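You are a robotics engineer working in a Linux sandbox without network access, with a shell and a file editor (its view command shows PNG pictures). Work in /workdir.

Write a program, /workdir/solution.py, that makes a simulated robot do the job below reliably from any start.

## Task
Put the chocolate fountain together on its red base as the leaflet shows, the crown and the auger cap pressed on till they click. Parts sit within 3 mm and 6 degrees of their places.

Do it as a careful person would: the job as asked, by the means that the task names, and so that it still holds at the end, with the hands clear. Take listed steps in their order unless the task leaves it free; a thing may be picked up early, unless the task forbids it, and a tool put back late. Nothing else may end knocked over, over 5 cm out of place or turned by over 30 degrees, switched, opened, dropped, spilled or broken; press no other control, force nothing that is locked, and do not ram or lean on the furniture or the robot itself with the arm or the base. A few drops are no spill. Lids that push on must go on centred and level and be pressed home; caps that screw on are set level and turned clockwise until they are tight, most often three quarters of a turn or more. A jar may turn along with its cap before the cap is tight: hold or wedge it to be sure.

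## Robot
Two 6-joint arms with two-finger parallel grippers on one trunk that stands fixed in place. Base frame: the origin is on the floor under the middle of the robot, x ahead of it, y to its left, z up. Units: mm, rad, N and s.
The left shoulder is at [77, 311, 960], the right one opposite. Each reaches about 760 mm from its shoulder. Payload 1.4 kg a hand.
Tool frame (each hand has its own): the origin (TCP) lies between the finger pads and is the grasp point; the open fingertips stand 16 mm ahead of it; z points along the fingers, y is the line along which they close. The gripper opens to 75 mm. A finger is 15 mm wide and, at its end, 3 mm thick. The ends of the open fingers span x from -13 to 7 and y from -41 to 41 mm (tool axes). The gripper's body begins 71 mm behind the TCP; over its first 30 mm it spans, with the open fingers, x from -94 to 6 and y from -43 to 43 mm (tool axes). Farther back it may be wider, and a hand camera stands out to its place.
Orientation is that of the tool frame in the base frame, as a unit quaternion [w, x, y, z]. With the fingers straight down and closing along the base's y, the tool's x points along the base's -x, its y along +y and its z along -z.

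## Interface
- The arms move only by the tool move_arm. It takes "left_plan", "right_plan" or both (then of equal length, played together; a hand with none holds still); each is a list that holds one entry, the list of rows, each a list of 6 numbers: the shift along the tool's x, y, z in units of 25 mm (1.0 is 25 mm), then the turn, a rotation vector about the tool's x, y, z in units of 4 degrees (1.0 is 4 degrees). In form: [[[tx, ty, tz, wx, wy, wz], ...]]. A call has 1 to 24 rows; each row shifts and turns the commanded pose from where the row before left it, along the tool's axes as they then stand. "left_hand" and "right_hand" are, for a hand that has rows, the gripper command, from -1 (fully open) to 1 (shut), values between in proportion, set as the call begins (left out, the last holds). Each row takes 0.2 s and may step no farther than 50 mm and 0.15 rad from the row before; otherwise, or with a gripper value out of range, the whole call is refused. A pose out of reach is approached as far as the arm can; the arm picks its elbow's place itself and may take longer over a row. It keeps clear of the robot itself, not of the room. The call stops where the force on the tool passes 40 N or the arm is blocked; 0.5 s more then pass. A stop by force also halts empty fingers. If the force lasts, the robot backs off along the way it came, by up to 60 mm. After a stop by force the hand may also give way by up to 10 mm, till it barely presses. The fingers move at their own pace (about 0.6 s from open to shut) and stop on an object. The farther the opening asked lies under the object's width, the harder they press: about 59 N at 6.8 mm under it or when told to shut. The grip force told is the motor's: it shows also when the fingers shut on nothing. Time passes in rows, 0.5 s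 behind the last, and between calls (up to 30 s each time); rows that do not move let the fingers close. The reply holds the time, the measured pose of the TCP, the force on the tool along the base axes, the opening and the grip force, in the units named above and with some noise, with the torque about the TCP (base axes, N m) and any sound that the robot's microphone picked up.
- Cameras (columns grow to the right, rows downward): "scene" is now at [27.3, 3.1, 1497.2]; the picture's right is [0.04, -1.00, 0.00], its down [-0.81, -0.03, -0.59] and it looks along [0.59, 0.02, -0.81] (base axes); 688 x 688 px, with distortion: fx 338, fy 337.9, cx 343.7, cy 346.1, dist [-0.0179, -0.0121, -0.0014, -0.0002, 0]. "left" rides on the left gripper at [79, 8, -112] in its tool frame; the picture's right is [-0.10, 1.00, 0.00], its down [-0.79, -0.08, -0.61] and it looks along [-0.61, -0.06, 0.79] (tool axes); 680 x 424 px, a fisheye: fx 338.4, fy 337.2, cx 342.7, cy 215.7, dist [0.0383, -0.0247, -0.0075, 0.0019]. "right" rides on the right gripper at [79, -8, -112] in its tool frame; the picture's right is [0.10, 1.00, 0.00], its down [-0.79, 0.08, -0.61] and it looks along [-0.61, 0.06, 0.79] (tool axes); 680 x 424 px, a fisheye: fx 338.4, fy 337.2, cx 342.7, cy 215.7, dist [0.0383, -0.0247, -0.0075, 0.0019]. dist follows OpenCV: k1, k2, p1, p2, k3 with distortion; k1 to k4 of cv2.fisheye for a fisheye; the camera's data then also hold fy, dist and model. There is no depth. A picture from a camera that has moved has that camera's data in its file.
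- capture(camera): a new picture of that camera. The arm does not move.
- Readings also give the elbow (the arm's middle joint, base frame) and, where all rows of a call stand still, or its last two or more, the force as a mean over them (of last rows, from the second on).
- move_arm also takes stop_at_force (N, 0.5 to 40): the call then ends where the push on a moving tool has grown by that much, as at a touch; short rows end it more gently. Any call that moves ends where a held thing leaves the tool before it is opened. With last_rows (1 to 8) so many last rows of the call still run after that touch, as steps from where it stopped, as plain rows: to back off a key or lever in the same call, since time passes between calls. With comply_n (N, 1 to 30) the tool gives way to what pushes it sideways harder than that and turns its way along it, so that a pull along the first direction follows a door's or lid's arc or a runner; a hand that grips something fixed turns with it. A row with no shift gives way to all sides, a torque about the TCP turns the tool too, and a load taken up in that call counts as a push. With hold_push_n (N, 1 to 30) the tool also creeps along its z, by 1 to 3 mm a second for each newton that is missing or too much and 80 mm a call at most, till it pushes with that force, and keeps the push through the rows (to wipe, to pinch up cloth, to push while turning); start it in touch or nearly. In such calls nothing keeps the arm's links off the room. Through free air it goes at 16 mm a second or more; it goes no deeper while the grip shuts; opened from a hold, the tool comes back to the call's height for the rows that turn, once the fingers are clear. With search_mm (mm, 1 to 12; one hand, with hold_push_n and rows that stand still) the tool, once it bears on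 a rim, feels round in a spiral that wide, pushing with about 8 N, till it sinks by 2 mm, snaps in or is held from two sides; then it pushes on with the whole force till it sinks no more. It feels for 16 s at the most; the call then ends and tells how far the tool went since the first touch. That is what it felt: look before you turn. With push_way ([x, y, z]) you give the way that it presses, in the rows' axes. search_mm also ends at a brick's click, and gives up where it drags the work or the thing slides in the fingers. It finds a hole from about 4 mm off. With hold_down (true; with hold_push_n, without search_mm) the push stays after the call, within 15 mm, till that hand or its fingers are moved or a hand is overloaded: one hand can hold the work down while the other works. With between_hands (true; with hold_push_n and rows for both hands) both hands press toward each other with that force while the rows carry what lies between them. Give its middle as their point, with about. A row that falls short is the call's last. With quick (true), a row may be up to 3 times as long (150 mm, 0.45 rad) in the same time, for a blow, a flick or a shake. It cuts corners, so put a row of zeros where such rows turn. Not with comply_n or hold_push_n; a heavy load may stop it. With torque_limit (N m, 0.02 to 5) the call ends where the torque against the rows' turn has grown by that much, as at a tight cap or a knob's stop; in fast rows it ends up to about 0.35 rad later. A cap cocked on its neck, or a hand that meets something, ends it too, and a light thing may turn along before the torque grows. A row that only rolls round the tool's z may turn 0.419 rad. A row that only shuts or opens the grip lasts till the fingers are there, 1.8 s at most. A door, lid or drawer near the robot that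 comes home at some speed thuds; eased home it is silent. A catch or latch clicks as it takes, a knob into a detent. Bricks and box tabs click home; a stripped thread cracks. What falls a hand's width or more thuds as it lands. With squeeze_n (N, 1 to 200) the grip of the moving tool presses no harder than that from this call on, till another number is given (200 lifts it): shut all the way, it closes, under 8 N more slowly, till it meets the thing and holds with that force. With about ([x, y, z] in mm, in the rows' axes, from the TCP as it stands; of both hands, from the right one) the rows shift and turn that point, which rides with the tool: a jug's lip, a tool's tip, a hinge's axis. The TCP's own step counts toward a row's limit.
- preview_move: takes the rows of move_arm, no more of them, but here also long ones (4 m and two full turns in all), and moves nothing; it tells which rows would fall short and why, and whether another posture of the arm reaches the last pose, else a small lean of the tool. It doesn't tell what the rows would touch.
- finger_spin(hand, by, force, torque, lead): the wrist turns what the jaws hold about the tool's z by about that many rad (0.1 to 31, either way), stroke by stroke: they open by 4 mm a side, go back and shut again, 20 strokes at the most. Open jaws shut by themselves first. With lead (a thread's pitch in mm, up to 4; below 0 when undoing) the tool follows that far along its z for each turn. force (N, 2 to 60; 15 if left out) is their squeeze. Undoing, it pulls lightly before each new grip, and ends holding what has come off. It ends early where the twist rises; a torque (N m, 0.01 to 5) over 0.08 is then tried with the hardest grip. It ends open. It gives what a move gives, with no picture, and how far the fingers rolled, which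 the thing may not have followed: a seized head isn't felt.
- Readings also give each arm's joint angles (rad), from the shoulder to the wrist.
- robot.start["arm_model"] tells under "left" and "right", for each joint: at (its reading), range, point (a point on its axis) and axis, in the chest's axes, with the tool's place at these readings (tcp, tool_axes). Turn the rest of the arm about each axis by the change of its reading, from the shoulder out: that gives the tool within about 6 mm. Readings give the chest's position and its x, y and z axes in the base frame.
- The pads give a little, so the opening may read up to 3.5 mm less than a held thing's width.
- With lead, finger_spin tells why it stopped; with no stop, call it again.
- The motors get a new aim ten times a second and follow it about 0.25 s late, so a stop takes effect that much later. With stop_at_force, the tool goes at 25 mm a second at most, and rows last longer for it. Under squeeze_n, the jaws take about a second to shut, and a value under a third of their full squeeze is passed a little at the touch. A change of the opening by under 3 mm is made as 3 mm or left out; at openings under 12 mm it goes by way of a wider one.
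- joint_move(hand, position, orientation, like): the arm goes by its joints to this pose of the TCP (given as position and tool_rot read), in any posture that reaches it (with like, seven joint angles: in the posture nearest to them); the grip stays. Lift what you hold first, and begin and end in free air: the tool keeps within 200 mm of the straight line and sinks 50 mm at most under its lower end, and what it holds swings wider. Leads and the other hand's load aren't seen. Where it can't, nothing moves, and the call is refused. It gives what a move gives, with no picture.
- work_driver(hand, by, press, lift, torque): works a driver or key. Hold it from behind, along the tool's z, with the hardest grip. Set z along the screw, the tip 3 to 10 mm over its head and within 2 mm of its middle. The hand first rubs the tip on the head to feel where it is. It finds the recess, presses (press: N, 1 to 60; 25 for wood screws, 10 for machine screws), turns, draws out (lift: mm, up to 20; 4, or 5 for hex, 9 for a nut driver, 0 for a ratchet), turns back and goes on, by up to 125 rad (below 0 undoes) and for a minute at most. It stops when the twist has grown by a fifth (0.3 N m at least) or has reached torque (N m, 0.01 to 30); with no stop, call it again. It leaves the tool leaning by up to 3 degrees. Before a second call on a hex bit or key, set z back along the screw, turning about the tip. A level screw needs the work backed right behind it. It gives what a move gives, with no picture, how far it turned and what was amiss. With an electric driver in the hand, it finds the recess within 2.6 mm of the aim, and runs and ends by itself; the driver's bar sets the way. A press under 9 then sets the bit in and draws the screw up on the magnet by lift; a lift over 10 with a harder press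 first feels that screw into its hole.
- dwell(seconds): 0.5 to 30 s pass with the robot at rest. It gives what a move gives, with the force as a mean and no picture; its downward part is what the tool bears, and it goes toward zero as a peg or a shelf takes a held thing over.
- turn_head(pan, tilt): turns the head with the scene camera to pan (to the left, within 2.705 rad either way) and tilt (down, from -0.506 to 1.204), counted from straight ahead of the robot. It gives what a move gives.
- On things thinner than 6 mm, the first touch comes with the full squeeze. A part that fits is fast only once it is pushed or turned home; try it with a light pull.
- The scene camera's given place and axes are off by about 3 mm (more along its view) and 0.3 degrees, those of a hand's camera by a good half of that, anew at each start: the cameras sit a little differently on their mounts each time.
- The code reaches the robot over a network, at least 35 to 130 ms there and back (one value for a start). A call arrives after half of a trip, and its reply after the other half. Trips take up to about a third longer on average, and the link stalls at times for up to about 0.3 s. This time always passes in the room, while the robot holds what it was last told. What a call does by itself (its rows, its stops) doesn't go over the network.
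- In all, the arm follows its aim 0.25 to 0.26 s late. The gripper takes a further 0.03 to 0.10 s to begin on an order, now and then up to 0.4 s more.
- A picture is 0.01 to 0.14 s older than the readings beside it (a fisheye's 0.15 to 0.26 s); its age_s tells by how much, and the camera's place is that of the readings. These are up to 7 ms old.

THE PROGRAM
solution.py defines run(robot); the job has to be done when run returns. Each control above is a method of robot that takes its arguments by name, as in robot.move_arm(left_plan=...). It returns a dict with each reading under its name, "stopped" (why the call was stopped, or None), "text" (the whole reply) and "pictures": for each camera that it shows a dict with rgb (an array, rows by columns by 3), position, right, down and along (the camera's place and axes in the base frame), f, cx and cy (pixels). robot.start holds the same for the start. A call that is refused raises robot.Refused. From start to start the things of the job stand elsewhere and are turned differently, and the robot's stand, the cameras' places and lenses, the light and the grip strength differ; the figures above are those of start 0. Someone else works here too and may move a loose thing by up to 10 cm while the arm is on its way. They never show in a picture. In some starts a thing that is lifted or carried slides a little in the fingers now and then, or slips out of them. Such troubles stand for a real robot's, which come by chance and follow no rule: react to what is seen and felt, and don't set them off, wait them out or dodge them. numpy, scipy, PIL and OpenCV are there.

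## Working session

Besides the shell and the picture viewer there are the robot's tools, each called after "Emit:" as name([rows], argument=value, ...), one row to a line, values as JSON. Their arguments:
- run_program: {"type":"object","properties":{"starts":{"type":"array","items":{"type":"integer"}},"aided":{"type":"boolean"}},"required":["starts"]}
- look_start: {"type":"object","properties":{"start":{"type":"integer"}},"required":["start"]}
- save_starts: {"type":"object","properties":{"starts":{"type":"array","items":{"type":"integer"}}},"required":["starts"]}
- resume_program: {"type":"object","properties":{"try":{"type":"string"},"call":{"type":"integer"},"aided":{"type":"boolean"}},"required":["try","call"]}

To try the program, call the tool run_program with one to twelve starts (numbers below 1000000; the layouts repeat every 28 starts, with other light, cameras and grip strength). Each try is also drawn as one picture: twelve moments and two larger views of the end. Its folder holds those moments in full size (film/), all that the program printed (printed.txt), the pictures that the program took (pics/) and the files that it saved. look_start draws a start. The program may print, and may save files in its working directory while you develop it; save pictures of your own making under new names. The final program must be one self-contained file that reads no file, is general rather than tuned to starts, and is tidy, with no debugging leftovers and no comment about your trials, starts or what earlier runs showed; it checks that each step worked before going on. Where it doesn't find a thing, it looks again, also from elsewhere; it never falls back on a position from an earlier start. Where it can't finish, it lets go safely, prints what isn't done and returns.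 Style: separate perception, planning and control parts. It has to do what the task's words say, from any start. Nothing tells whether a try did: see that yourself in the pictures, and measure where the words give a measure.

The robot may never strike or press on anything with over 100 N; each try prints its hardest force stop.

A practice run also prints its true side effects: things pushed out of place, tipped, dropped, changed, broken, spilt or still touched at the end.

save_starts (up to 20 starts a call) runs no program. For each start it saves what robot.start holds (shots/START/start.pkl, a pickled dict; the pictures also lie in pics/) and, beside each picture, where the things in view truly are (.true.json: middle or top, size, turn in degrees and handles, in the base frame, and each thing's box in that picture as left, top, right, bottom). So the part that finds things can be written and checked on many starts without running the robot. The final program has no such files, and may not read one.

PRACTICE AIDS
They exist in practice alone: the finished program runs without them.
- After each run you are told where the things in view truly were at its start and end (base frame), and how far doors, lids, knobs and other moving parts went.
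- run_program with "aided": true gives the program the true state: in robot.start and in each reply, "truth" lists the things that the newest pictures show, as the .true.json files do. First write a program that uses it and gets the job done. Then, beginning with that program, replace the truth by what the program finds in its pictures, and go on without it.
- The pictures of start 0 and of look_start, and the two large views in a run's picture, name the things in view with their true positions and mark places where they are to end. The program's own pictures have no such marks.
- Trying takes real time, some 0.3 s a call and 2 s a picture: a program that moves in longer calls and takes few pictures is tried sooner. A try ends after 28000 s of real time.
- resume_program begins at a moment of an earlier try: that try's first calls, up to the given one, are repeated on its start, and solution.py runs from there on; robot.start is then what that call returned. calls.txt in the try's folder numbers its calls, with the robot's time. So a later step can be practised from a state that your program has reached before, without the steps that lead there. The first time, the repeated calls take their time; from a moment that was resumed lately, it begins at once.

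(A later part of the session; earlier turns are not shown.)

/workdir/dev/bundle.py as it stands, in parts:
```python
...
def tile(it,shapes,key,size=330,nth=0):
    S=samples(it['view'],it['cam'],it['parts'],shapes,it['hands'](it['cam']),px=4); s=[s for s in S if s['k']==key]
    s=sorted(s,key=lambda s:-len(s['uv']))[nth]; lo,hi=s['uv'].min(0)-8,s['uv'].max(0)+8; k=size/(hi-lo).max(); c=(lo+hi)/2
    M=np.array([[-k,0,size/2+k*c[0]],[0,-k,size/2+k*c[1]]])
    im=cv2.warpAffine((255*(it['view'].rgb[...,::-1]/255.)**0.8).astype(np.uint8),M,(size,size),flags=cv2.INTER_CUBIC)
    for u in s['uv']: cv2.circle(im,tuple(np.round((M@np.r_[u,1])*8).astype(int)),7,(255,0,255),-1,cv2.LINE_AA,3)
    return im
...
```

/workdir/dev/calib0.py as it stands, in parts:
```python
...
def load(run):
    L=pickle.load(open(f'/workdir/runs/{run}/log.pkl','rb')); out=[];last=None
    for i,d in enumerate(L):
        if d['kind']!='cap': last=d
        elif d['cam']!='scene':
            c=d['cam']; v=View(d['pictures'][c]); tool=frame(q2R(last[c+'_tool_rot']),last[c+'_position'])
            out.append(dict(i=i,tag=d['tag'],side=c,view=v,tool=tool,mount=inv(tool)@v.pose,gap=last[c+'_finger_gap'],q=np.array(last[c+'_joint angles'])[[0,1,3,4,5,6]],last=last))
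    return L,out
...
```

View /workdir/dev/a.png

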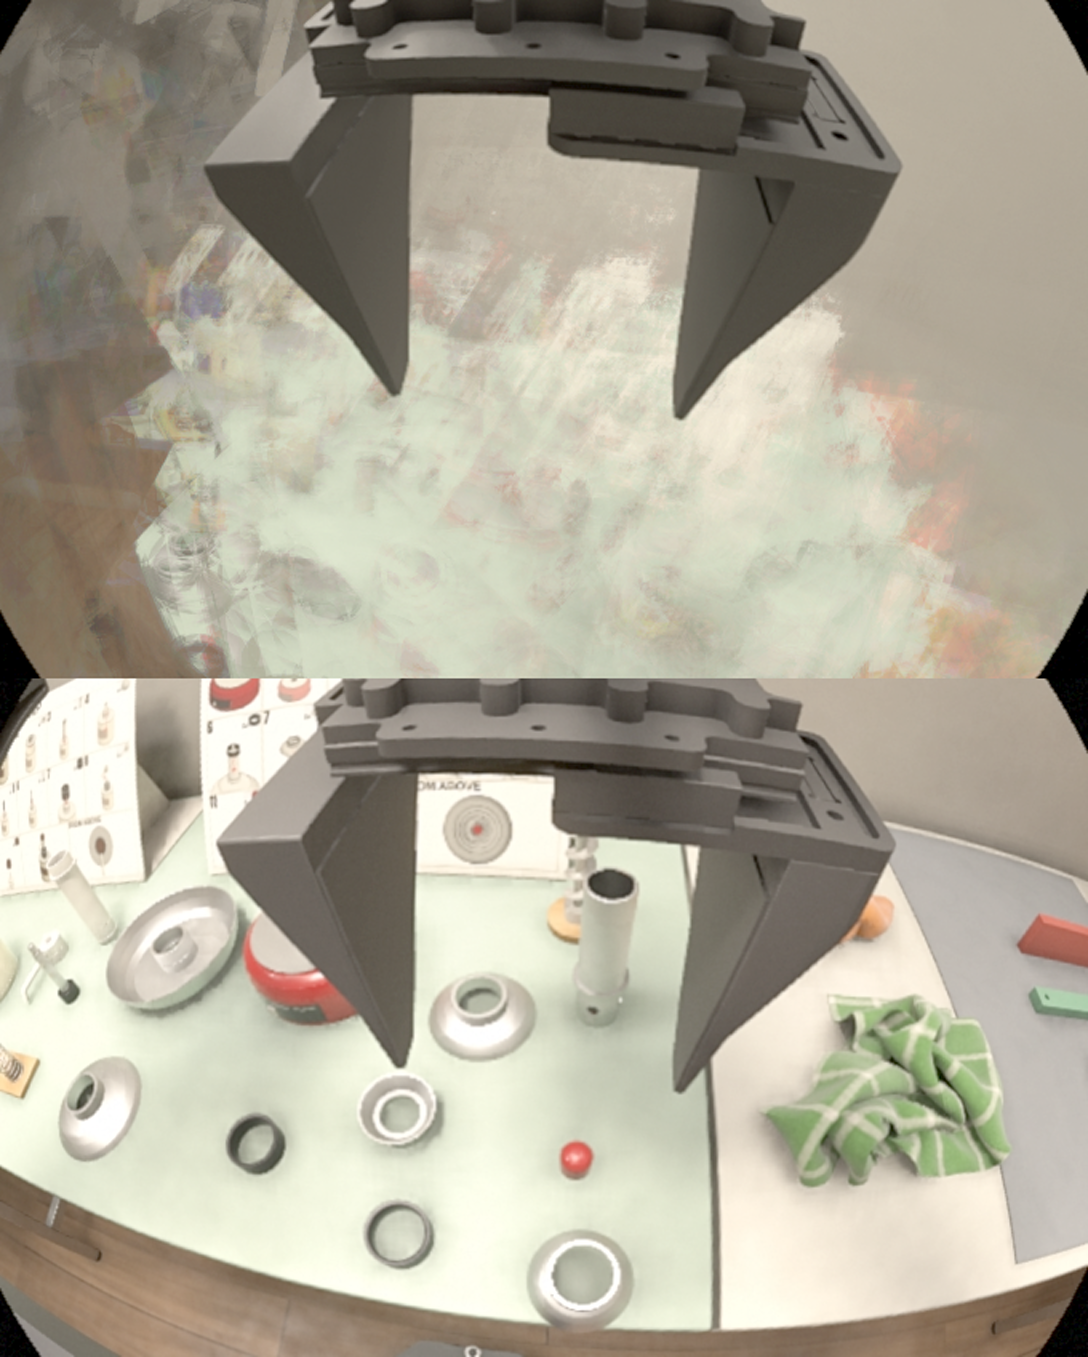

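```bash
mkdir -p /workdir/src; cd /workdir/src
cat > 0_head.py <<'E'
"""Puts the chocolate fountain together on its red base.

Models      the parts as bodies of revolution, the arms and the hands
Perception  finds the parts, and fits their outlines to every picture to track
            both the parts and the errors of the arms' readings
Planning    chooses arms, grips, viewpoints and free paths
Control     moves the soft arms onto planned poses and checks every step

Lengths are in mm, angles in rad; poses are 4 x 4 frames in the robot's base frame.
"""
import itertools
from dataclasses import dataclass

import cv2
import numpy as np
from scipy.spatial import ConvexHull
from scipy.spatial.transform import Rotation

SIDES = ("left", "right")
DEG = np.pi / 180
UP = np.array([0.0, 0.0, 1.0])


# ============================================================== Geometry

def unit(v):
    v = np.asarray(v, float)
    return v / (np.linalg.norm(v, axis=-1, keepdims=True) + 1e-12)


def turn(rotvec):
    return Rotation.from_rotvec(rotvec).as_matrix()


def rotvec(rotation):
    return Rotation.from_matrix(rotation).as_rotvec()


def frame(position=(0, 0, 0), rotation=np.eye(3)):
    position, rotation = np.asarray(position, float), np.asarray(rotation, float)
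    pose = np.zeros(np.broadcast_shapes(position.shape[:-1], rotation.shape[:-2]) + (4, 4))
    pose[..., :3, :3], pose[..., :3, 3], pose[..., 3, 3] = rotation, position, 1
    return pose


def nudge(twist):
    """The frame that is shifted by twist[:3] and turned by twist[3:]."""
    return frame(twist[:3], cv2.Rodrigues(np.array(twist[3:], float))[0])


def inverse(pose):
    back = np.swapaxes(pose[..., :3, :3], -1, -2)
    return frame(-(back @ pose[..., :3, 3:])[..., 0], back)


def apply(pose, points):
    """Points (n x 3) carried by one frame or by a stack of frames."""
    return np.asarray(points, float) @ np.swapaxes(pose[..., :3, :3], -1, -2) + pose[..., None, :3, 3]


def skew(v):
    return np.array([[0, -v[2], v[1]], [v[2], 0, -v[0]], [-v[1], v[0], 0]])


def adjoint(pose):
    """Takes a twist in the pose's own axes to the axes that the pose is given in."""
    rotation = pose[:3, :3]
    return np.block([[rotation, skew(pose[:3, 3]) @ rotation], [np.zeros((3, 3)), rotation]])


def aligning(start, end):
    """The shortest rotation that takes one direction to another."""
    axis = np.cross(start, end)
    return turn(unit(axis) * np.arctan2(np.linalg.norm(axis), np.dot(start, end)))


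def angle_between(a, b):
    return np.arctan2(np.linalg.norm(np.cross(a, b), axis=-1), np.sum(a * b, axis=-1))


def hand_rotation(yaw, tilt):
    """Fingers that close horizontally and lean from the vertical by tilt, towards yaw."""
    yaw, tilt = np.broadcast_arrays(yaw, tilt)
    ahead = np.stack([np.cos(yaw), np.sin(yaw), 0 * yaw], -1)
    along = ahead * np.sin(tilt)[..., None] - UP * np.cos(tilt)[..., None]
    across = np.cross(UP, ahead)
    return np.stack([np.cross(across, along), across, along], -1)
E
cat > 1_models.py <<'E'


# ============================================================== Models

TABLE = 730.0

CREASE, SMOOTH, FAINT, UNSEEN = 1, 0, -1, -2


class Shape:
    """A body of revolution about z.

    Its profile runs counter-clockwise through rows (r, z, mark). A CREASE shows as a line from
    any side, a SMOOTH row only as a part of the outline, a FAINT row not at all; behind an
    UNSEEN row, the outline up to the next row is not used either."""

    def __init__(self, rows):
        rows = np.array(rows, float)
        self.start, self.mark = rows[:, :2], rows[:, 2]
        self.end = np.roll(self.start, -1, 0)
        self.normal = unit((self.end - self.start)[:, ::-1] * [1, -1])
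        self.radius, self.height = self.start.max(0)

    def outline(self, eye, step):
        """Points on the lines that an eye sees, and the lines' directions."""
        far, bearing = np.hypot(eye[0], eye[1]) + 1e-6, np.arctan2(eye[1], eye[0])
        points, tangents = [], []
        for i, (r, z) in enumerate(self.start):
            if r == 0 or self.mark[i] < SMOOTH:
                continue
            a = np.linspace(0, 2 * np.pi, max(12, int(2 * np.pi * r / step)), endpoint=False)
            before, after = (n[0] * (far * np.cos(a) - r) + n[1] * (eye[2] - z) > 0
                             for n in (self.normal[i - 1], self.normal[i]))
            a = a[(before != after) | (before & (self.mark[i] == CREASE))] + bearing
            points.append(np.c_[r * np.cos(a), r * np.sin(a), np.full(len(a), z)])
            tangents.append(np.c_[-np.sin(a), np.cos(a), 0 * a])
        for start, end, n, mark in zip(self.start, self.end, self.normal, self.mark):
            if n[0] < 0.05 or mark == UNSEEN:
                continue
            grazing = (n[0] * start[0] + n[1] * (start[1] - eye[2])) / (n[0] * far)
            if abs(grazing) >= 1:
                continue
            count = max(1, int(np.linalg.norm(end - start) / step))
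            rz = start + ((np.arange(count) + 0.5) / count)[:, None] * (end - start)
            for a in bearing + np.arccos(grazing) * np.array([1, -1]):
                plane = np.array([[np.cos(a), np.sin(a), 0], UP])
                points.append(rz @ plane)
                tangents.append(np.tile(unit(end - start) @ plane, (count, 1)))
        return np.vstack(points), np.vstack(tangents)

    def hides(self, points, eye, skip=1.5):
        """Which of the points the body hides from the eye."""
        length = np.linalg.norm(eye - points, axis=1, keepdims=True)
        ray = (eye - points) / length
        dr, dz = (self.end - self.start).T
        dz = np.where(np.abs(dz) < 1e-3, 1e-3, dz)
        r0 = self.start[:, 0] + dr / dz * (points[:, 2:] - self.start[:, 1])
        r1 = dr / dz * ray[:, 2:]
        a = np.sum(ray[:, :2] ** 2, 1, keepdims=True) - r1 * r1 + 1e-12
        b = np.sum(points[:, :2] * ray[:, :2], 1, keepdims=True) - r0 * r1
        c = np.sum(points[:, :2] ** 2, 1, keepdims=True) - r0 * r0
        root = np.sqrt(np.maximum(b * b - a * c, 0))
        hidden = np.zeros(len(points), bool)
        for t in ((-b - root) / a, (-b + root) / a):
            share = (points[:, 2:] + t * ray[:, 2:] - self.start[:, 1]) / dz
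            hidden |= np.any((root > 0) & (t > skip) & (t < length) & (share >= 0) & (share <= 1), 1)
        return hidden


def tier(radius, skirt):
    return Shape([(radius, 0, CREASE)] + [(r, z, SMOOTH) for r, z in skirt] + [
        (21.3, 15.1, CREASE), (21.3, 26.9, CREASE), (18.2, 26.9, CREASE), (18.2, 12.9, SMOOTH),
        (radius - 2, 0, FAINT)])


SHAPES = {
    "base": Shape([(0, 0, SMOOTH), (66, 0, CREASE), (69, 4.1, SMOOTH), (69, 41.3, SMOOTH),
                   (65.4, 50.5, SMOOTH), (58.9, 55.9, SMOOTH), (56, 57.9, CREASE), (11.4, 57.9, CREASE),
                   (11.4, 70.6, CREASE), (3.8, 70.6, FAINT), (3.8, 83.5, CREASE), (0, 83.5, SMOOTH)]),
    "basin": Shape([(13.3, 0, SMOOTH), (58.4, 0, SMOOTH), (70, 7.3, SMOOTH), (80.3, 29.8, CREASE),
                    (79.3, 29.8, FAINT), (68, 7.9, CREASE), (59.3, 2.3, CREASE), (21.8, 2.3, CREASE),
                    (21.8, 27, CREASE), (19, 27, CREASE), (19, 12.3, CREASE), (13.3, 12.3, CREASE)]),
    "auger": Shape([(0, 0, SMOOTH), (12.5, 0, CREASE), (12.5, 14.3, CREASE), (5, 14.3, UNSEEN),
                    (5, 122, FAINT), (5, 145.3, CREASE), (3.1, 145.3, FAINT), (3.1, 157.5, CREASE),
                    (0, 157.5, SMOOTH)]),
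    "tower": Shape([(17.4, 0, CREASE), (17.4, 42.3, CREASE), (20.9, 42.3, CREASE), (20.9, 45.3, CREASE),
                    (17.4, 45.3, CREASE), (17.4, 133.4, CREASE), (14.8, 133.4, CREASE), (14.8, 0, SMOOTH)]),
    "large tier": tier(54.7, [(49.8, 6), (37.8, 11.7)]),
    "medium tier": tier(43.7, [(40.3, 6.1), (32.1, 12.3)]),
    "small tier": tier(33.8, [(31.6, 6.1), (27, 12.3)]),
    "spacer": Shape([(21.8, 0, CREASE), (21.8, 15.5, CREASE), (18.7, 15.5, CREASE), (18.7, 0, CREASE)]),
    "crown": Shape([(21.5, 0, CREASE), (21.5, 12.7, SMOOTH), (28, 23.6, CREASE), (25.5, 23.6, CREASE),
                    (19.2, 12.9, CREASE), (15, 12.9, CREASE), (15, 10, SMOOTH), (18.3, 10, SMOOTH),
                    (18.3, 0, SMOOTH)]),
    "cap": Shape([(0, 0, SMOOTH), (10.6, 0, CREASE), (10.6, 18.7, SMOOTH), (7.9, 22.5, SMOOTH),
                  (4.2, 24.6, SMOOTH), (0, 25.2, SMOOTH)]),
    "stand": Shape([(0, 0, SMOOTH), (27.8, 0, CREASE), (27.8, 9.7, CREASE), (4, 9.7, CREASE),
                    (4, 22, CREASE), (0, 22, SMOOTH)]),
}


class Kinematics:
    """A six-joint arm: a vertical axis, three parallel ones, and two that meet in the wrist."""

    def __init__(self, model, chest):
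        used = [0, 1, 3, 4, 5, 6]
        self.at = np.array(model["at"])[used]
        self.limits = np.array(model["range"])[used]
        self.points = np.array(model["point"])[used] + chest
        self.axes = unit(np.array(model["axis"])[used])
        self.rest = frame(np.add(model["tcp"], chest),
                          Rotation.from_matrix(np.transpose(model["tool_axes"])).as_matrix())
        self.foot = self.points[0]
        self.points[4] += self.axes[4] * np.dot(self.points[5] - self.points[4], self.axes[4])
        self.wrist = apply(inverse(self.rest), self.points[4:5])[0]
        outward = np.cross(self.axes[1], UP)
        self.bearing = np.arctan2(outward[1], outward[0])
        flat = (self.points[:5] - self.foot) @ (UP + 1j * outward)
        self.shoulder, (self.upper, self.lower, self.link) = flat[1], np.diff(flat[1:])
        self.bend_axis = self.rest[:3, :3].T @ self.axes[4]
        self.bend_at = np.arcsin(np.dot(self.rest[:3, 2], np.cross(self.axes[4], unit(
            self.points[4] - self.points[3]))))

    def links(self, q):
        """How each link has moved from its place in the model."""
        change, moved = np.asarray(q) - self.at, [np.eye(4)]
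        for i, (axis, point) in enumerate(zip(self.axes, self.points)):
            k, a = skew(axis), change[..., i, None, None]
            rotation = np.eye(3) + np.sin(a) * k + (1 - np.cos(a)) * (k @ k)
            moved.append(moved[-1] @ frame(point - rotation @ point, rotation))
        return np.stack(moved[1:], -3)

    def tool(self, q):
        return self.links(q)[..., 5, :, :] @ self.rest

    def skeleton(self, q):
        """A point on each joint's axis, and the axes."""
        links = self.links(q)
        points = np.einsum("...ijk,ik->...ij", links[..., :3, :3], self.points) + links[..., :3, 3]
        return points, np.einsum("...ijk,ik->...ij", links[..., :3, :3], self.axes)

    def joints(self, pose):
        """The joint angles of a pose, elbow up; NaN where it is too far."""
        wrist = apply(pose, [self.wrist])[..., 0, :] - self.foot
        bearing = np.arctan2(wrist[..., 1], wrist[..., 0])
        outward = np.stack([np.cos(bearing), np.sin(bearing), 0 * bearing], -1)
        plane, pitch_axis, along = UP + 1j * outward, np.cross(UP, outward), pose[..., :3, 2]
        link = np.sum(along * plane, -1)
        link = link / np.abs(link)
        span = np.sum(wrist * plane, -1) - self.shoulder - link * abs(self.link)
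        a, b, c = abs(self.upper), abs(self.lower), np.abs(span)
        with np.errstate(invalid="ignore"):
            upper = span * np.exp(-1j * np.arccos((a * a + c * c - b * b) / (2 * a * c)))
            lower = span * np.exp(1j * np.arccos((b * b + c * c - a * a) / (2 * b * c)))
            pitches = [np.angle(upper / self.upper), np.angle(lower / self.lower), np.angle(link / self.link)]
        link = UP * link.real[..., None] + outward * link.imag[..., None]
        bend_axis = np.cross(pitch_axis, link)
        bend = np.arcsin(np.sum(along * np.cross(bend_axis, link), -1)) - self.bend_at
        rolled = pose[..., :3, :3] @ self.bend_axis
        roll = np.arctan2(np.sum(np.cross(bend_axis, rolled) * along, -1), np.sum(bend_axis * rolled, -1))
        return self.at + np.stack([bearing - self.bearing, pitches[0], pitches[1] - pitches[0],
                                   pitches[2] - pitches[1], bend, roll], -1)

    def torques(self, q):
        """Roughly what the arm's weight loads each joint with, in N m."""
        points, axes = self.skeleton(q)
        centres = np.vstack([(points[1:4] + points[2:5]) / 2, points[5] + 20 * axes[5]])
        weights = -9.81e-3 * np.array([1.3, 1.0, 0.4, 1.0])[:, None] * UP
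        carried = np.arange(6)[:, None] <= [1, 2, 3, 5]
        moments = np.cross(centres - points[:, None], weights)
        return np.einsum("jk,jkl,jl->j", carried, moments, axes)
E
cd /workdir/dev; cat > t_kin.py <<'E'
import pickle,time
exec(open('/workdir/src/0_head.py').read()+open('/workdir/src/1_models.py').read())
np.set_printoptions(suppress=True,precision=4,linewidth=200)
for n in (0,5,9,13):
  s=pickle.load(open(f'/workdir/shots/{n}/start.pkl','rb'))
  for side in SIDES:
    K=Kinematics(s['arm_model'][side],s['chest position'])
    rng=np.random.default_rng(0)
    q=rng.uniform([-1,-.3,.4,-1.3,.4,-2],[1,1.2,2.2,1.3,2.7,2],(1000,6))
    t=time.time();T=K.tool(q);t1=time.time(); q2=K.joints(T)
    e=np.abs(q2-q); T2=K.tool(q2)
    print(n,side,np.nanmedian(e,0),np.nanpercentile(e,95,0),np.nanpercentile(np.linalg.norm(T2[:,:3,3]-T[:,:3,3],axis=1),[50,95]),K.wrist,round(t1-t,4),round(time.time()-t1,4),s['chest position'])
L=pickle.load(open('/workdir/runs/006_start0/log.pkl','rb'))
K=Kinematics(L[0]['arm_model']['right'],L[0]['chest position'])
E=[]
for d in L:
    if d['kind']=='move':
        w=d['right_tool_rot'];T=frame(d['right_position'],Rotation.from_quat(w[1:]+w[:1]).as_matrix())
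        E.append(K.joints(T)-np.array(d['right_joint angles'])[[0,1,3,4,5,6]])
print(np.mean(E,0),np.std(E,0))
E
python3 t_kin.py
```

```text
0 left [1.0849 0.0001 0.0002 0.0007 1.1552 1.4528] [2.9099 0.0005 0.001  0.0012 2.1895 2.9465] [ 440.6461 1120.4235] [ -44.0701   -0.008  -166.2159] 0.0018 0.0034 [0.1, 0.1, 959.9]
0 right [0.0001 0.0001 0.0003 0.0004 0.0006 0.0001] [0.0003 0.0007 0.0014 0.0014 0.0008 0.0004] [0.0835 0.1187] [ -43.9916   -0.039  -166.3837] 0.0016 0.0029 [0.1, 0.1, 959.9]
5 left [1.082  0.0001 0.0002 0.0004 1.1556 1.4332] [2.8511 0.0005 0.001  0.0011 2.1898 2.968 ] [ 442.6119 1138.1739] [ -43.9365    0.0182 -166.3063] 0.0016 0.0025 [0.1, 0.0, 959.8]
5 right [0.     0.     0.     0.0001 0.0002 0.0001] [0.     0.0001 0.0002 0.0003 0.0003 0.0002] [0.0373 0.0501] [ -44.0128    0.0025 -166.2215] 0.0012 0.0025 [0.1, 0.0, 959.8]
9 left [1.0227 0.0001 0.0001 0.0005 1.1544 1.3957] [2.737  0.0003 0.0006 0.0009 2.1883 2.9309] [ 433.4899 1113.549 ] [ -43.9898   -0.034  -166.2833] 0.0016 0.0026 [-0.0, -0.1, 960.0]
9 right [0.     0.     0.0001 0.0001 0.0007 0.    ] [0.0001 0.0002 0.0003 0.0004 0.0007 0.0001] [0.1069 0.1237] [ -43.9104   -0.0565 -166.313 ] 0.0012 0.0026 [-0.0, -0.1, 960.0]
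13 left [1.1346 0.     0.     0.0001 1.1546 1.4451] [2.8997 0.0001 0.0002 0.0003 2.189  2.9617] [ 446.5791 1143.6867] [ -44.0421   -0.0541 -166.2534] 0.0013 0.0026 [0.1, 0.1, 960.1]
13 right [0.0001 0.0002 0.0003 0.0009 0.0003 0.0001] [0.0002 0.0009 0.0018 0.0021 0.0004 0.0002] [0.1029 0.1813] [ -43.9822    0.0289 -166.2667] 0.0012 0.0025 [0.1, 0.1, 960.1]
[-0.0001 -0.0005  0.      0.0002  0.0006 -0.0002] [0.0008 0.001  0.0013 0.0012 0.0011 0.001 ]
```

```bash
cd /workdir/dev; python3 -c "
import pickle
s=pickle.load(open('/workdir/shots/0/start.pkl','rb'))
print(s['arm_model']['left'])"; ls /workdir/src
```

```text
{'at': [-0.55536, 0.07959, 0.0, 1.60762, 1.44147, 1.57917, -0.55467], 'range': [[-2.58309, 3.01942], [-1.53589, 2.05949], [0.0, 0.0], [0.03491, 3.05433], [-1.53589, 1.53589], [0.03491, 3.10669], [-2.05949, 2.05949]], 'point': [[60.0, 300.0, -40.9], [77.0, 310.5, 0.0], [77.0, 310.5, 0.0], [94.8, 321.6, 263.2], [307.5, 453.6, 294.3], [341.9, 474.9, 220.8], [308.6, 454.6, 185.0]], 'axis': [[0.0, 0.0, -1.0], [-0.5272, 0.8497, 0.0], [0.0, 0.0, 0.0], [-0.5272, 0.8497, 0.0], [-0.5272, 0.8497, 0.0], [0.8496, 0.5272, 0.013], [-0.0066, -0.014, 0.9999]], 'slides': [False, False, False, False, False, False, False], 'tcp': [265.4, 456.4, 53.8], 'tool_axes': [[-1.0, -0.0007, -0.0066], [-0.0008, 0.9999, 0.014], [0.0066, 0.014, -0.9999]]}
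0_head.py
1_models.py
```

```bash
cd /workdir/src; python3 - <<'E'
s=open('1_models.py').read()
a=s.index("        used = [0, 1, 3, 4, 5, 6]"); b=s.index("    def links(self, q):")
s=s[:a]+'''        used = [0, 1, 3, 4, 5, 6]
        self.rest = frame(np.add(model["tcp"], chest),
                          Rotation.from_matrix(np.transpose(model["tool_axes"])).as_matrix())
        self.points = np.array(model["point"])[used] + chest
        axes, along = unit(np.array(model["axis"])[used]), self.rest[:3, 2]
        self.points[4] += axes[4] * np.dot(self.points[5] - self.points[4], axes[4])
        link = unit(self.points[4] - self.points[3])
        sense = np.sign([axes[0] @ UP, 1, 1, 1, axes[4] @ np.cross(axes[1], link), axes[5] @ along])
        self.axes = axes * sense[:, None]
        self.at = np.array(model["at"])[used] * sense
        self.limits = np.sort(np.array(model["range"])[used] * sense[:, None])
        self.foot = self.points[0]
        self.wrist = apply(inverse(self.rest), self.points[4:5])[0]
        outward = np.cross(axes[1], UP)
        self.bearing = np.arctan2(outward[1], outward[0])
        flat = (self.points[:5] - self.foot) @ (UP + 1j * outward)
        self.shoulder, (self.upper, self.lower, self.link) = flat[1], np.diff(flat[1:])
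        self.bend_axis = self.rest[:3, :3].T @ self.axes[4]
        self.bend_at = np.arcsin(along @ np.cross(self.axes[4], link))

'''+s[b:]
open('1_models.py','w').write(s)
E
cd ../dev; python3 t_kin.py
cat > t_lag.py <<'E'
import pickle,time
exec(open('/workdir/src/0_head.py').read()+open('/workdir/src/1_models.py').read())
np.set_printoptions(suppress=True,precision=2,linewidth=200)
for run in('006_start0','006_start13'):
  L=pickle.load(open(f'/workdir/runs/{run}/log.pkl','rb'))
  for side in SIDES:
    K=Kinematics(L[0]['arm_model'][side],L[0]['chest position']); rows=[];prev=None;off=None
    for d in L:
        if d['kind']=='move' and d['side']==side:
            w=d[side+'_tool_rot'];T=frame(d[side+'_position'],Rotation.from_quat(w[1:]+w[:1]).as_matrix())
            q=K.joints(T);qc=K.joints(frame(d['cp'],d['cR']))
            if prev is not None and 'reach' not in d['text']: rows.append(np.r_[np.degrees(qc-q),np.degrees(q-prev),K.torques(q)])
            prev=q
    R=np.array(rows);R=R[np.isfinite(R).all(1)]
    for j in range(6):
        m=np.abs(R[:,6+j])>1; A=np.c_[np.ones(m.sum()),np.sign(R[m,6+j]),R[m,12+j]]
        c=np.linalg.lstsq(A,R[m,j],rcond=None)[0]
        print(run,side,j+1,m.sum(),c,'res',np.percentile(np.abs(R[m,j]-A@c),[50,90]))
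E
python3 t_lag.py
```

```text
0 left [0.     0.4753 0.3346 3.2107 3.0477 3.1416] [0.0001 0.659  1.0565 3.7724 5.1598 3.1417] [0.1157 0.1371] [ -44.0701   -0.008  -166.2159] 0.0016 0.0034 [0.1, 0.1, 959.9]
0 right [0.0001 0.0001 0.0003 0.0004 0.0006 0.0001] [0.0003 0.0007 0.0014 0.0014 0.0008 0.0004] [0.0835 0.1187] [ -43.9916   -0.039  -166.3837] 0.0016 0.0032 [0.1, 0.1, 959.9]
5 left [0.0002 0.4756 0.335  3.2094 3.0471 3.1416] [0.0006 0.6596 1.0571 3.7736 5.1592 3.142 ] [0.1476 0.1973] [ -43.9365    0.0182 -166.3063] 0.0017 0.003 [0.1, 0.0, 959.8]
5 right [0.     0.     0.     0.0001 0.0002 0.0001] [0.     0.0001 0.0002 0.0003 0.0003 0.0002] [0.0373 0.0501] [ -44.0128    0.0025 -166.2215] 0.0013 0.0028 [0.1, 0.0, 959.8]
9 left [0.     0.475  0.3347 3.2094 3.0491 3.1416] [0.0001 0.6582 1.0554 3.773  5.1612 3.1417] [0.1059 0.1247] [ -43.9898   -0.034  -166.2833] 0.0016 0.0046 [-0.0, -0.1, 960.0]
9 right [0.     0.     0.0001 0.0001 0.0007 0.    ] [0.0001 0.0002 0.0003 0.0004 0.0007 0.0001] [0.1069 0.1237] [ -43.9104   -0.0565 -166.313 ] 0.0013 0.003 [-0.0, -0.1, 960.0]
13 left [0.     0.4752 0.3349 3.21   3.0483 3.1416] [0.0002 0.6594 1.0568 3.7726 5.1604 3.1417] [0.013  0.0193] [ -44.0421   -0.0541 -166.2534] 0.0014 0.0027 [0.1, 0.1, 960.1]
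13 right [0.0001 0.0002 0.0003 0.0009 0.0003 0.0001] [0.0002 0.0009 0.0018 0.0021 0.0004 0.0002] [0.1029 0.1813] [ -43.9822    0.0289 -166.2667] 0.0012 0.0027 [0.1, 0.1, 960.1]
[-0.0001 -0.0005  0.      0.0002  0.0006 -0.0002] [0.0008 0.001  0.0013 0.0012 0.0011 0.001 ]
006_start0 left 1 40 [-0.1   0.19  0.  ] res [0.08 0.19]
006_start0 left 2 30 [-0.21  0.15  0.04] res [0.19 0.49]
006_start0 left 3 37 [ 1.97  0.23 -0.38] res [0.23 0.48]
006_start0 left 4 38 [-0.12  0.18  0.34] res [0.17 0.44]
006_start0 left 5 27 [-0.12  0.18 -0.57] res [0.14 0.28]
006_start0 left 6 38 [-0.09  0.21 -0.  ] res [0.14 0.28]
006_start0 right 1 35 [0.   0.22 0.  ] res [0.09 0.19]
006_start0 right 2 30 [0.11 0.28 0.01] res [0.11 0.41]
006_start0 right 3 39 [-0.55  0.28  0.09] res [0.21 0.71]
006_start0 right 4 37 [ 0.06  0.18 -0.2 ] res [0.2  0.42]
006_start0 right 5 29 [-0.    0.17 -0.7 ] res [0.14 0.29]
006_start0 right 6 34 [0.13 0.24 0.  ] res [0.15 0.31]
006_start13 left 1 38 [0.05 0.22 0.  ] res [0.12 0.36]
006_start13 left 2 26 [ 0.19  0.31 -0.01] res [0.16 0.32]
006_start13 left 3 37 [-0.8   0.35  0.11] res [0.19 0.46]
006_start13 left 4 38 [-0.19  0.32  0.27] res [0.16 0.44]
006_start13 left 5 26 [ 0.03  0.22 -0.44] res [0.13 0.31]
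006_start13 left 6 36 [-0.08  0.29 -0.  ] res [0.14 0.3 ]
006_start13 right 1 31 [0.03 0.24 0.  ] res [0.12 0.34]
006_start13 right 2 34 [-0.12  0.32  0.03] res [0.23 0.4 ]
006_start13 right 3 42 [ 1.43  0.38 -0.3 ] res [0.23 0.67]
006_start13 right 4 40 [-0.1   0.32  0.5 ] res [0.2  0.54]
006_start13 right 5 27 [0.05 0.34 0.71] res [0.22 0.47]
006_start13 right 6 32 [0.01 0.3  0.  ] res [0.17 0.43]
```

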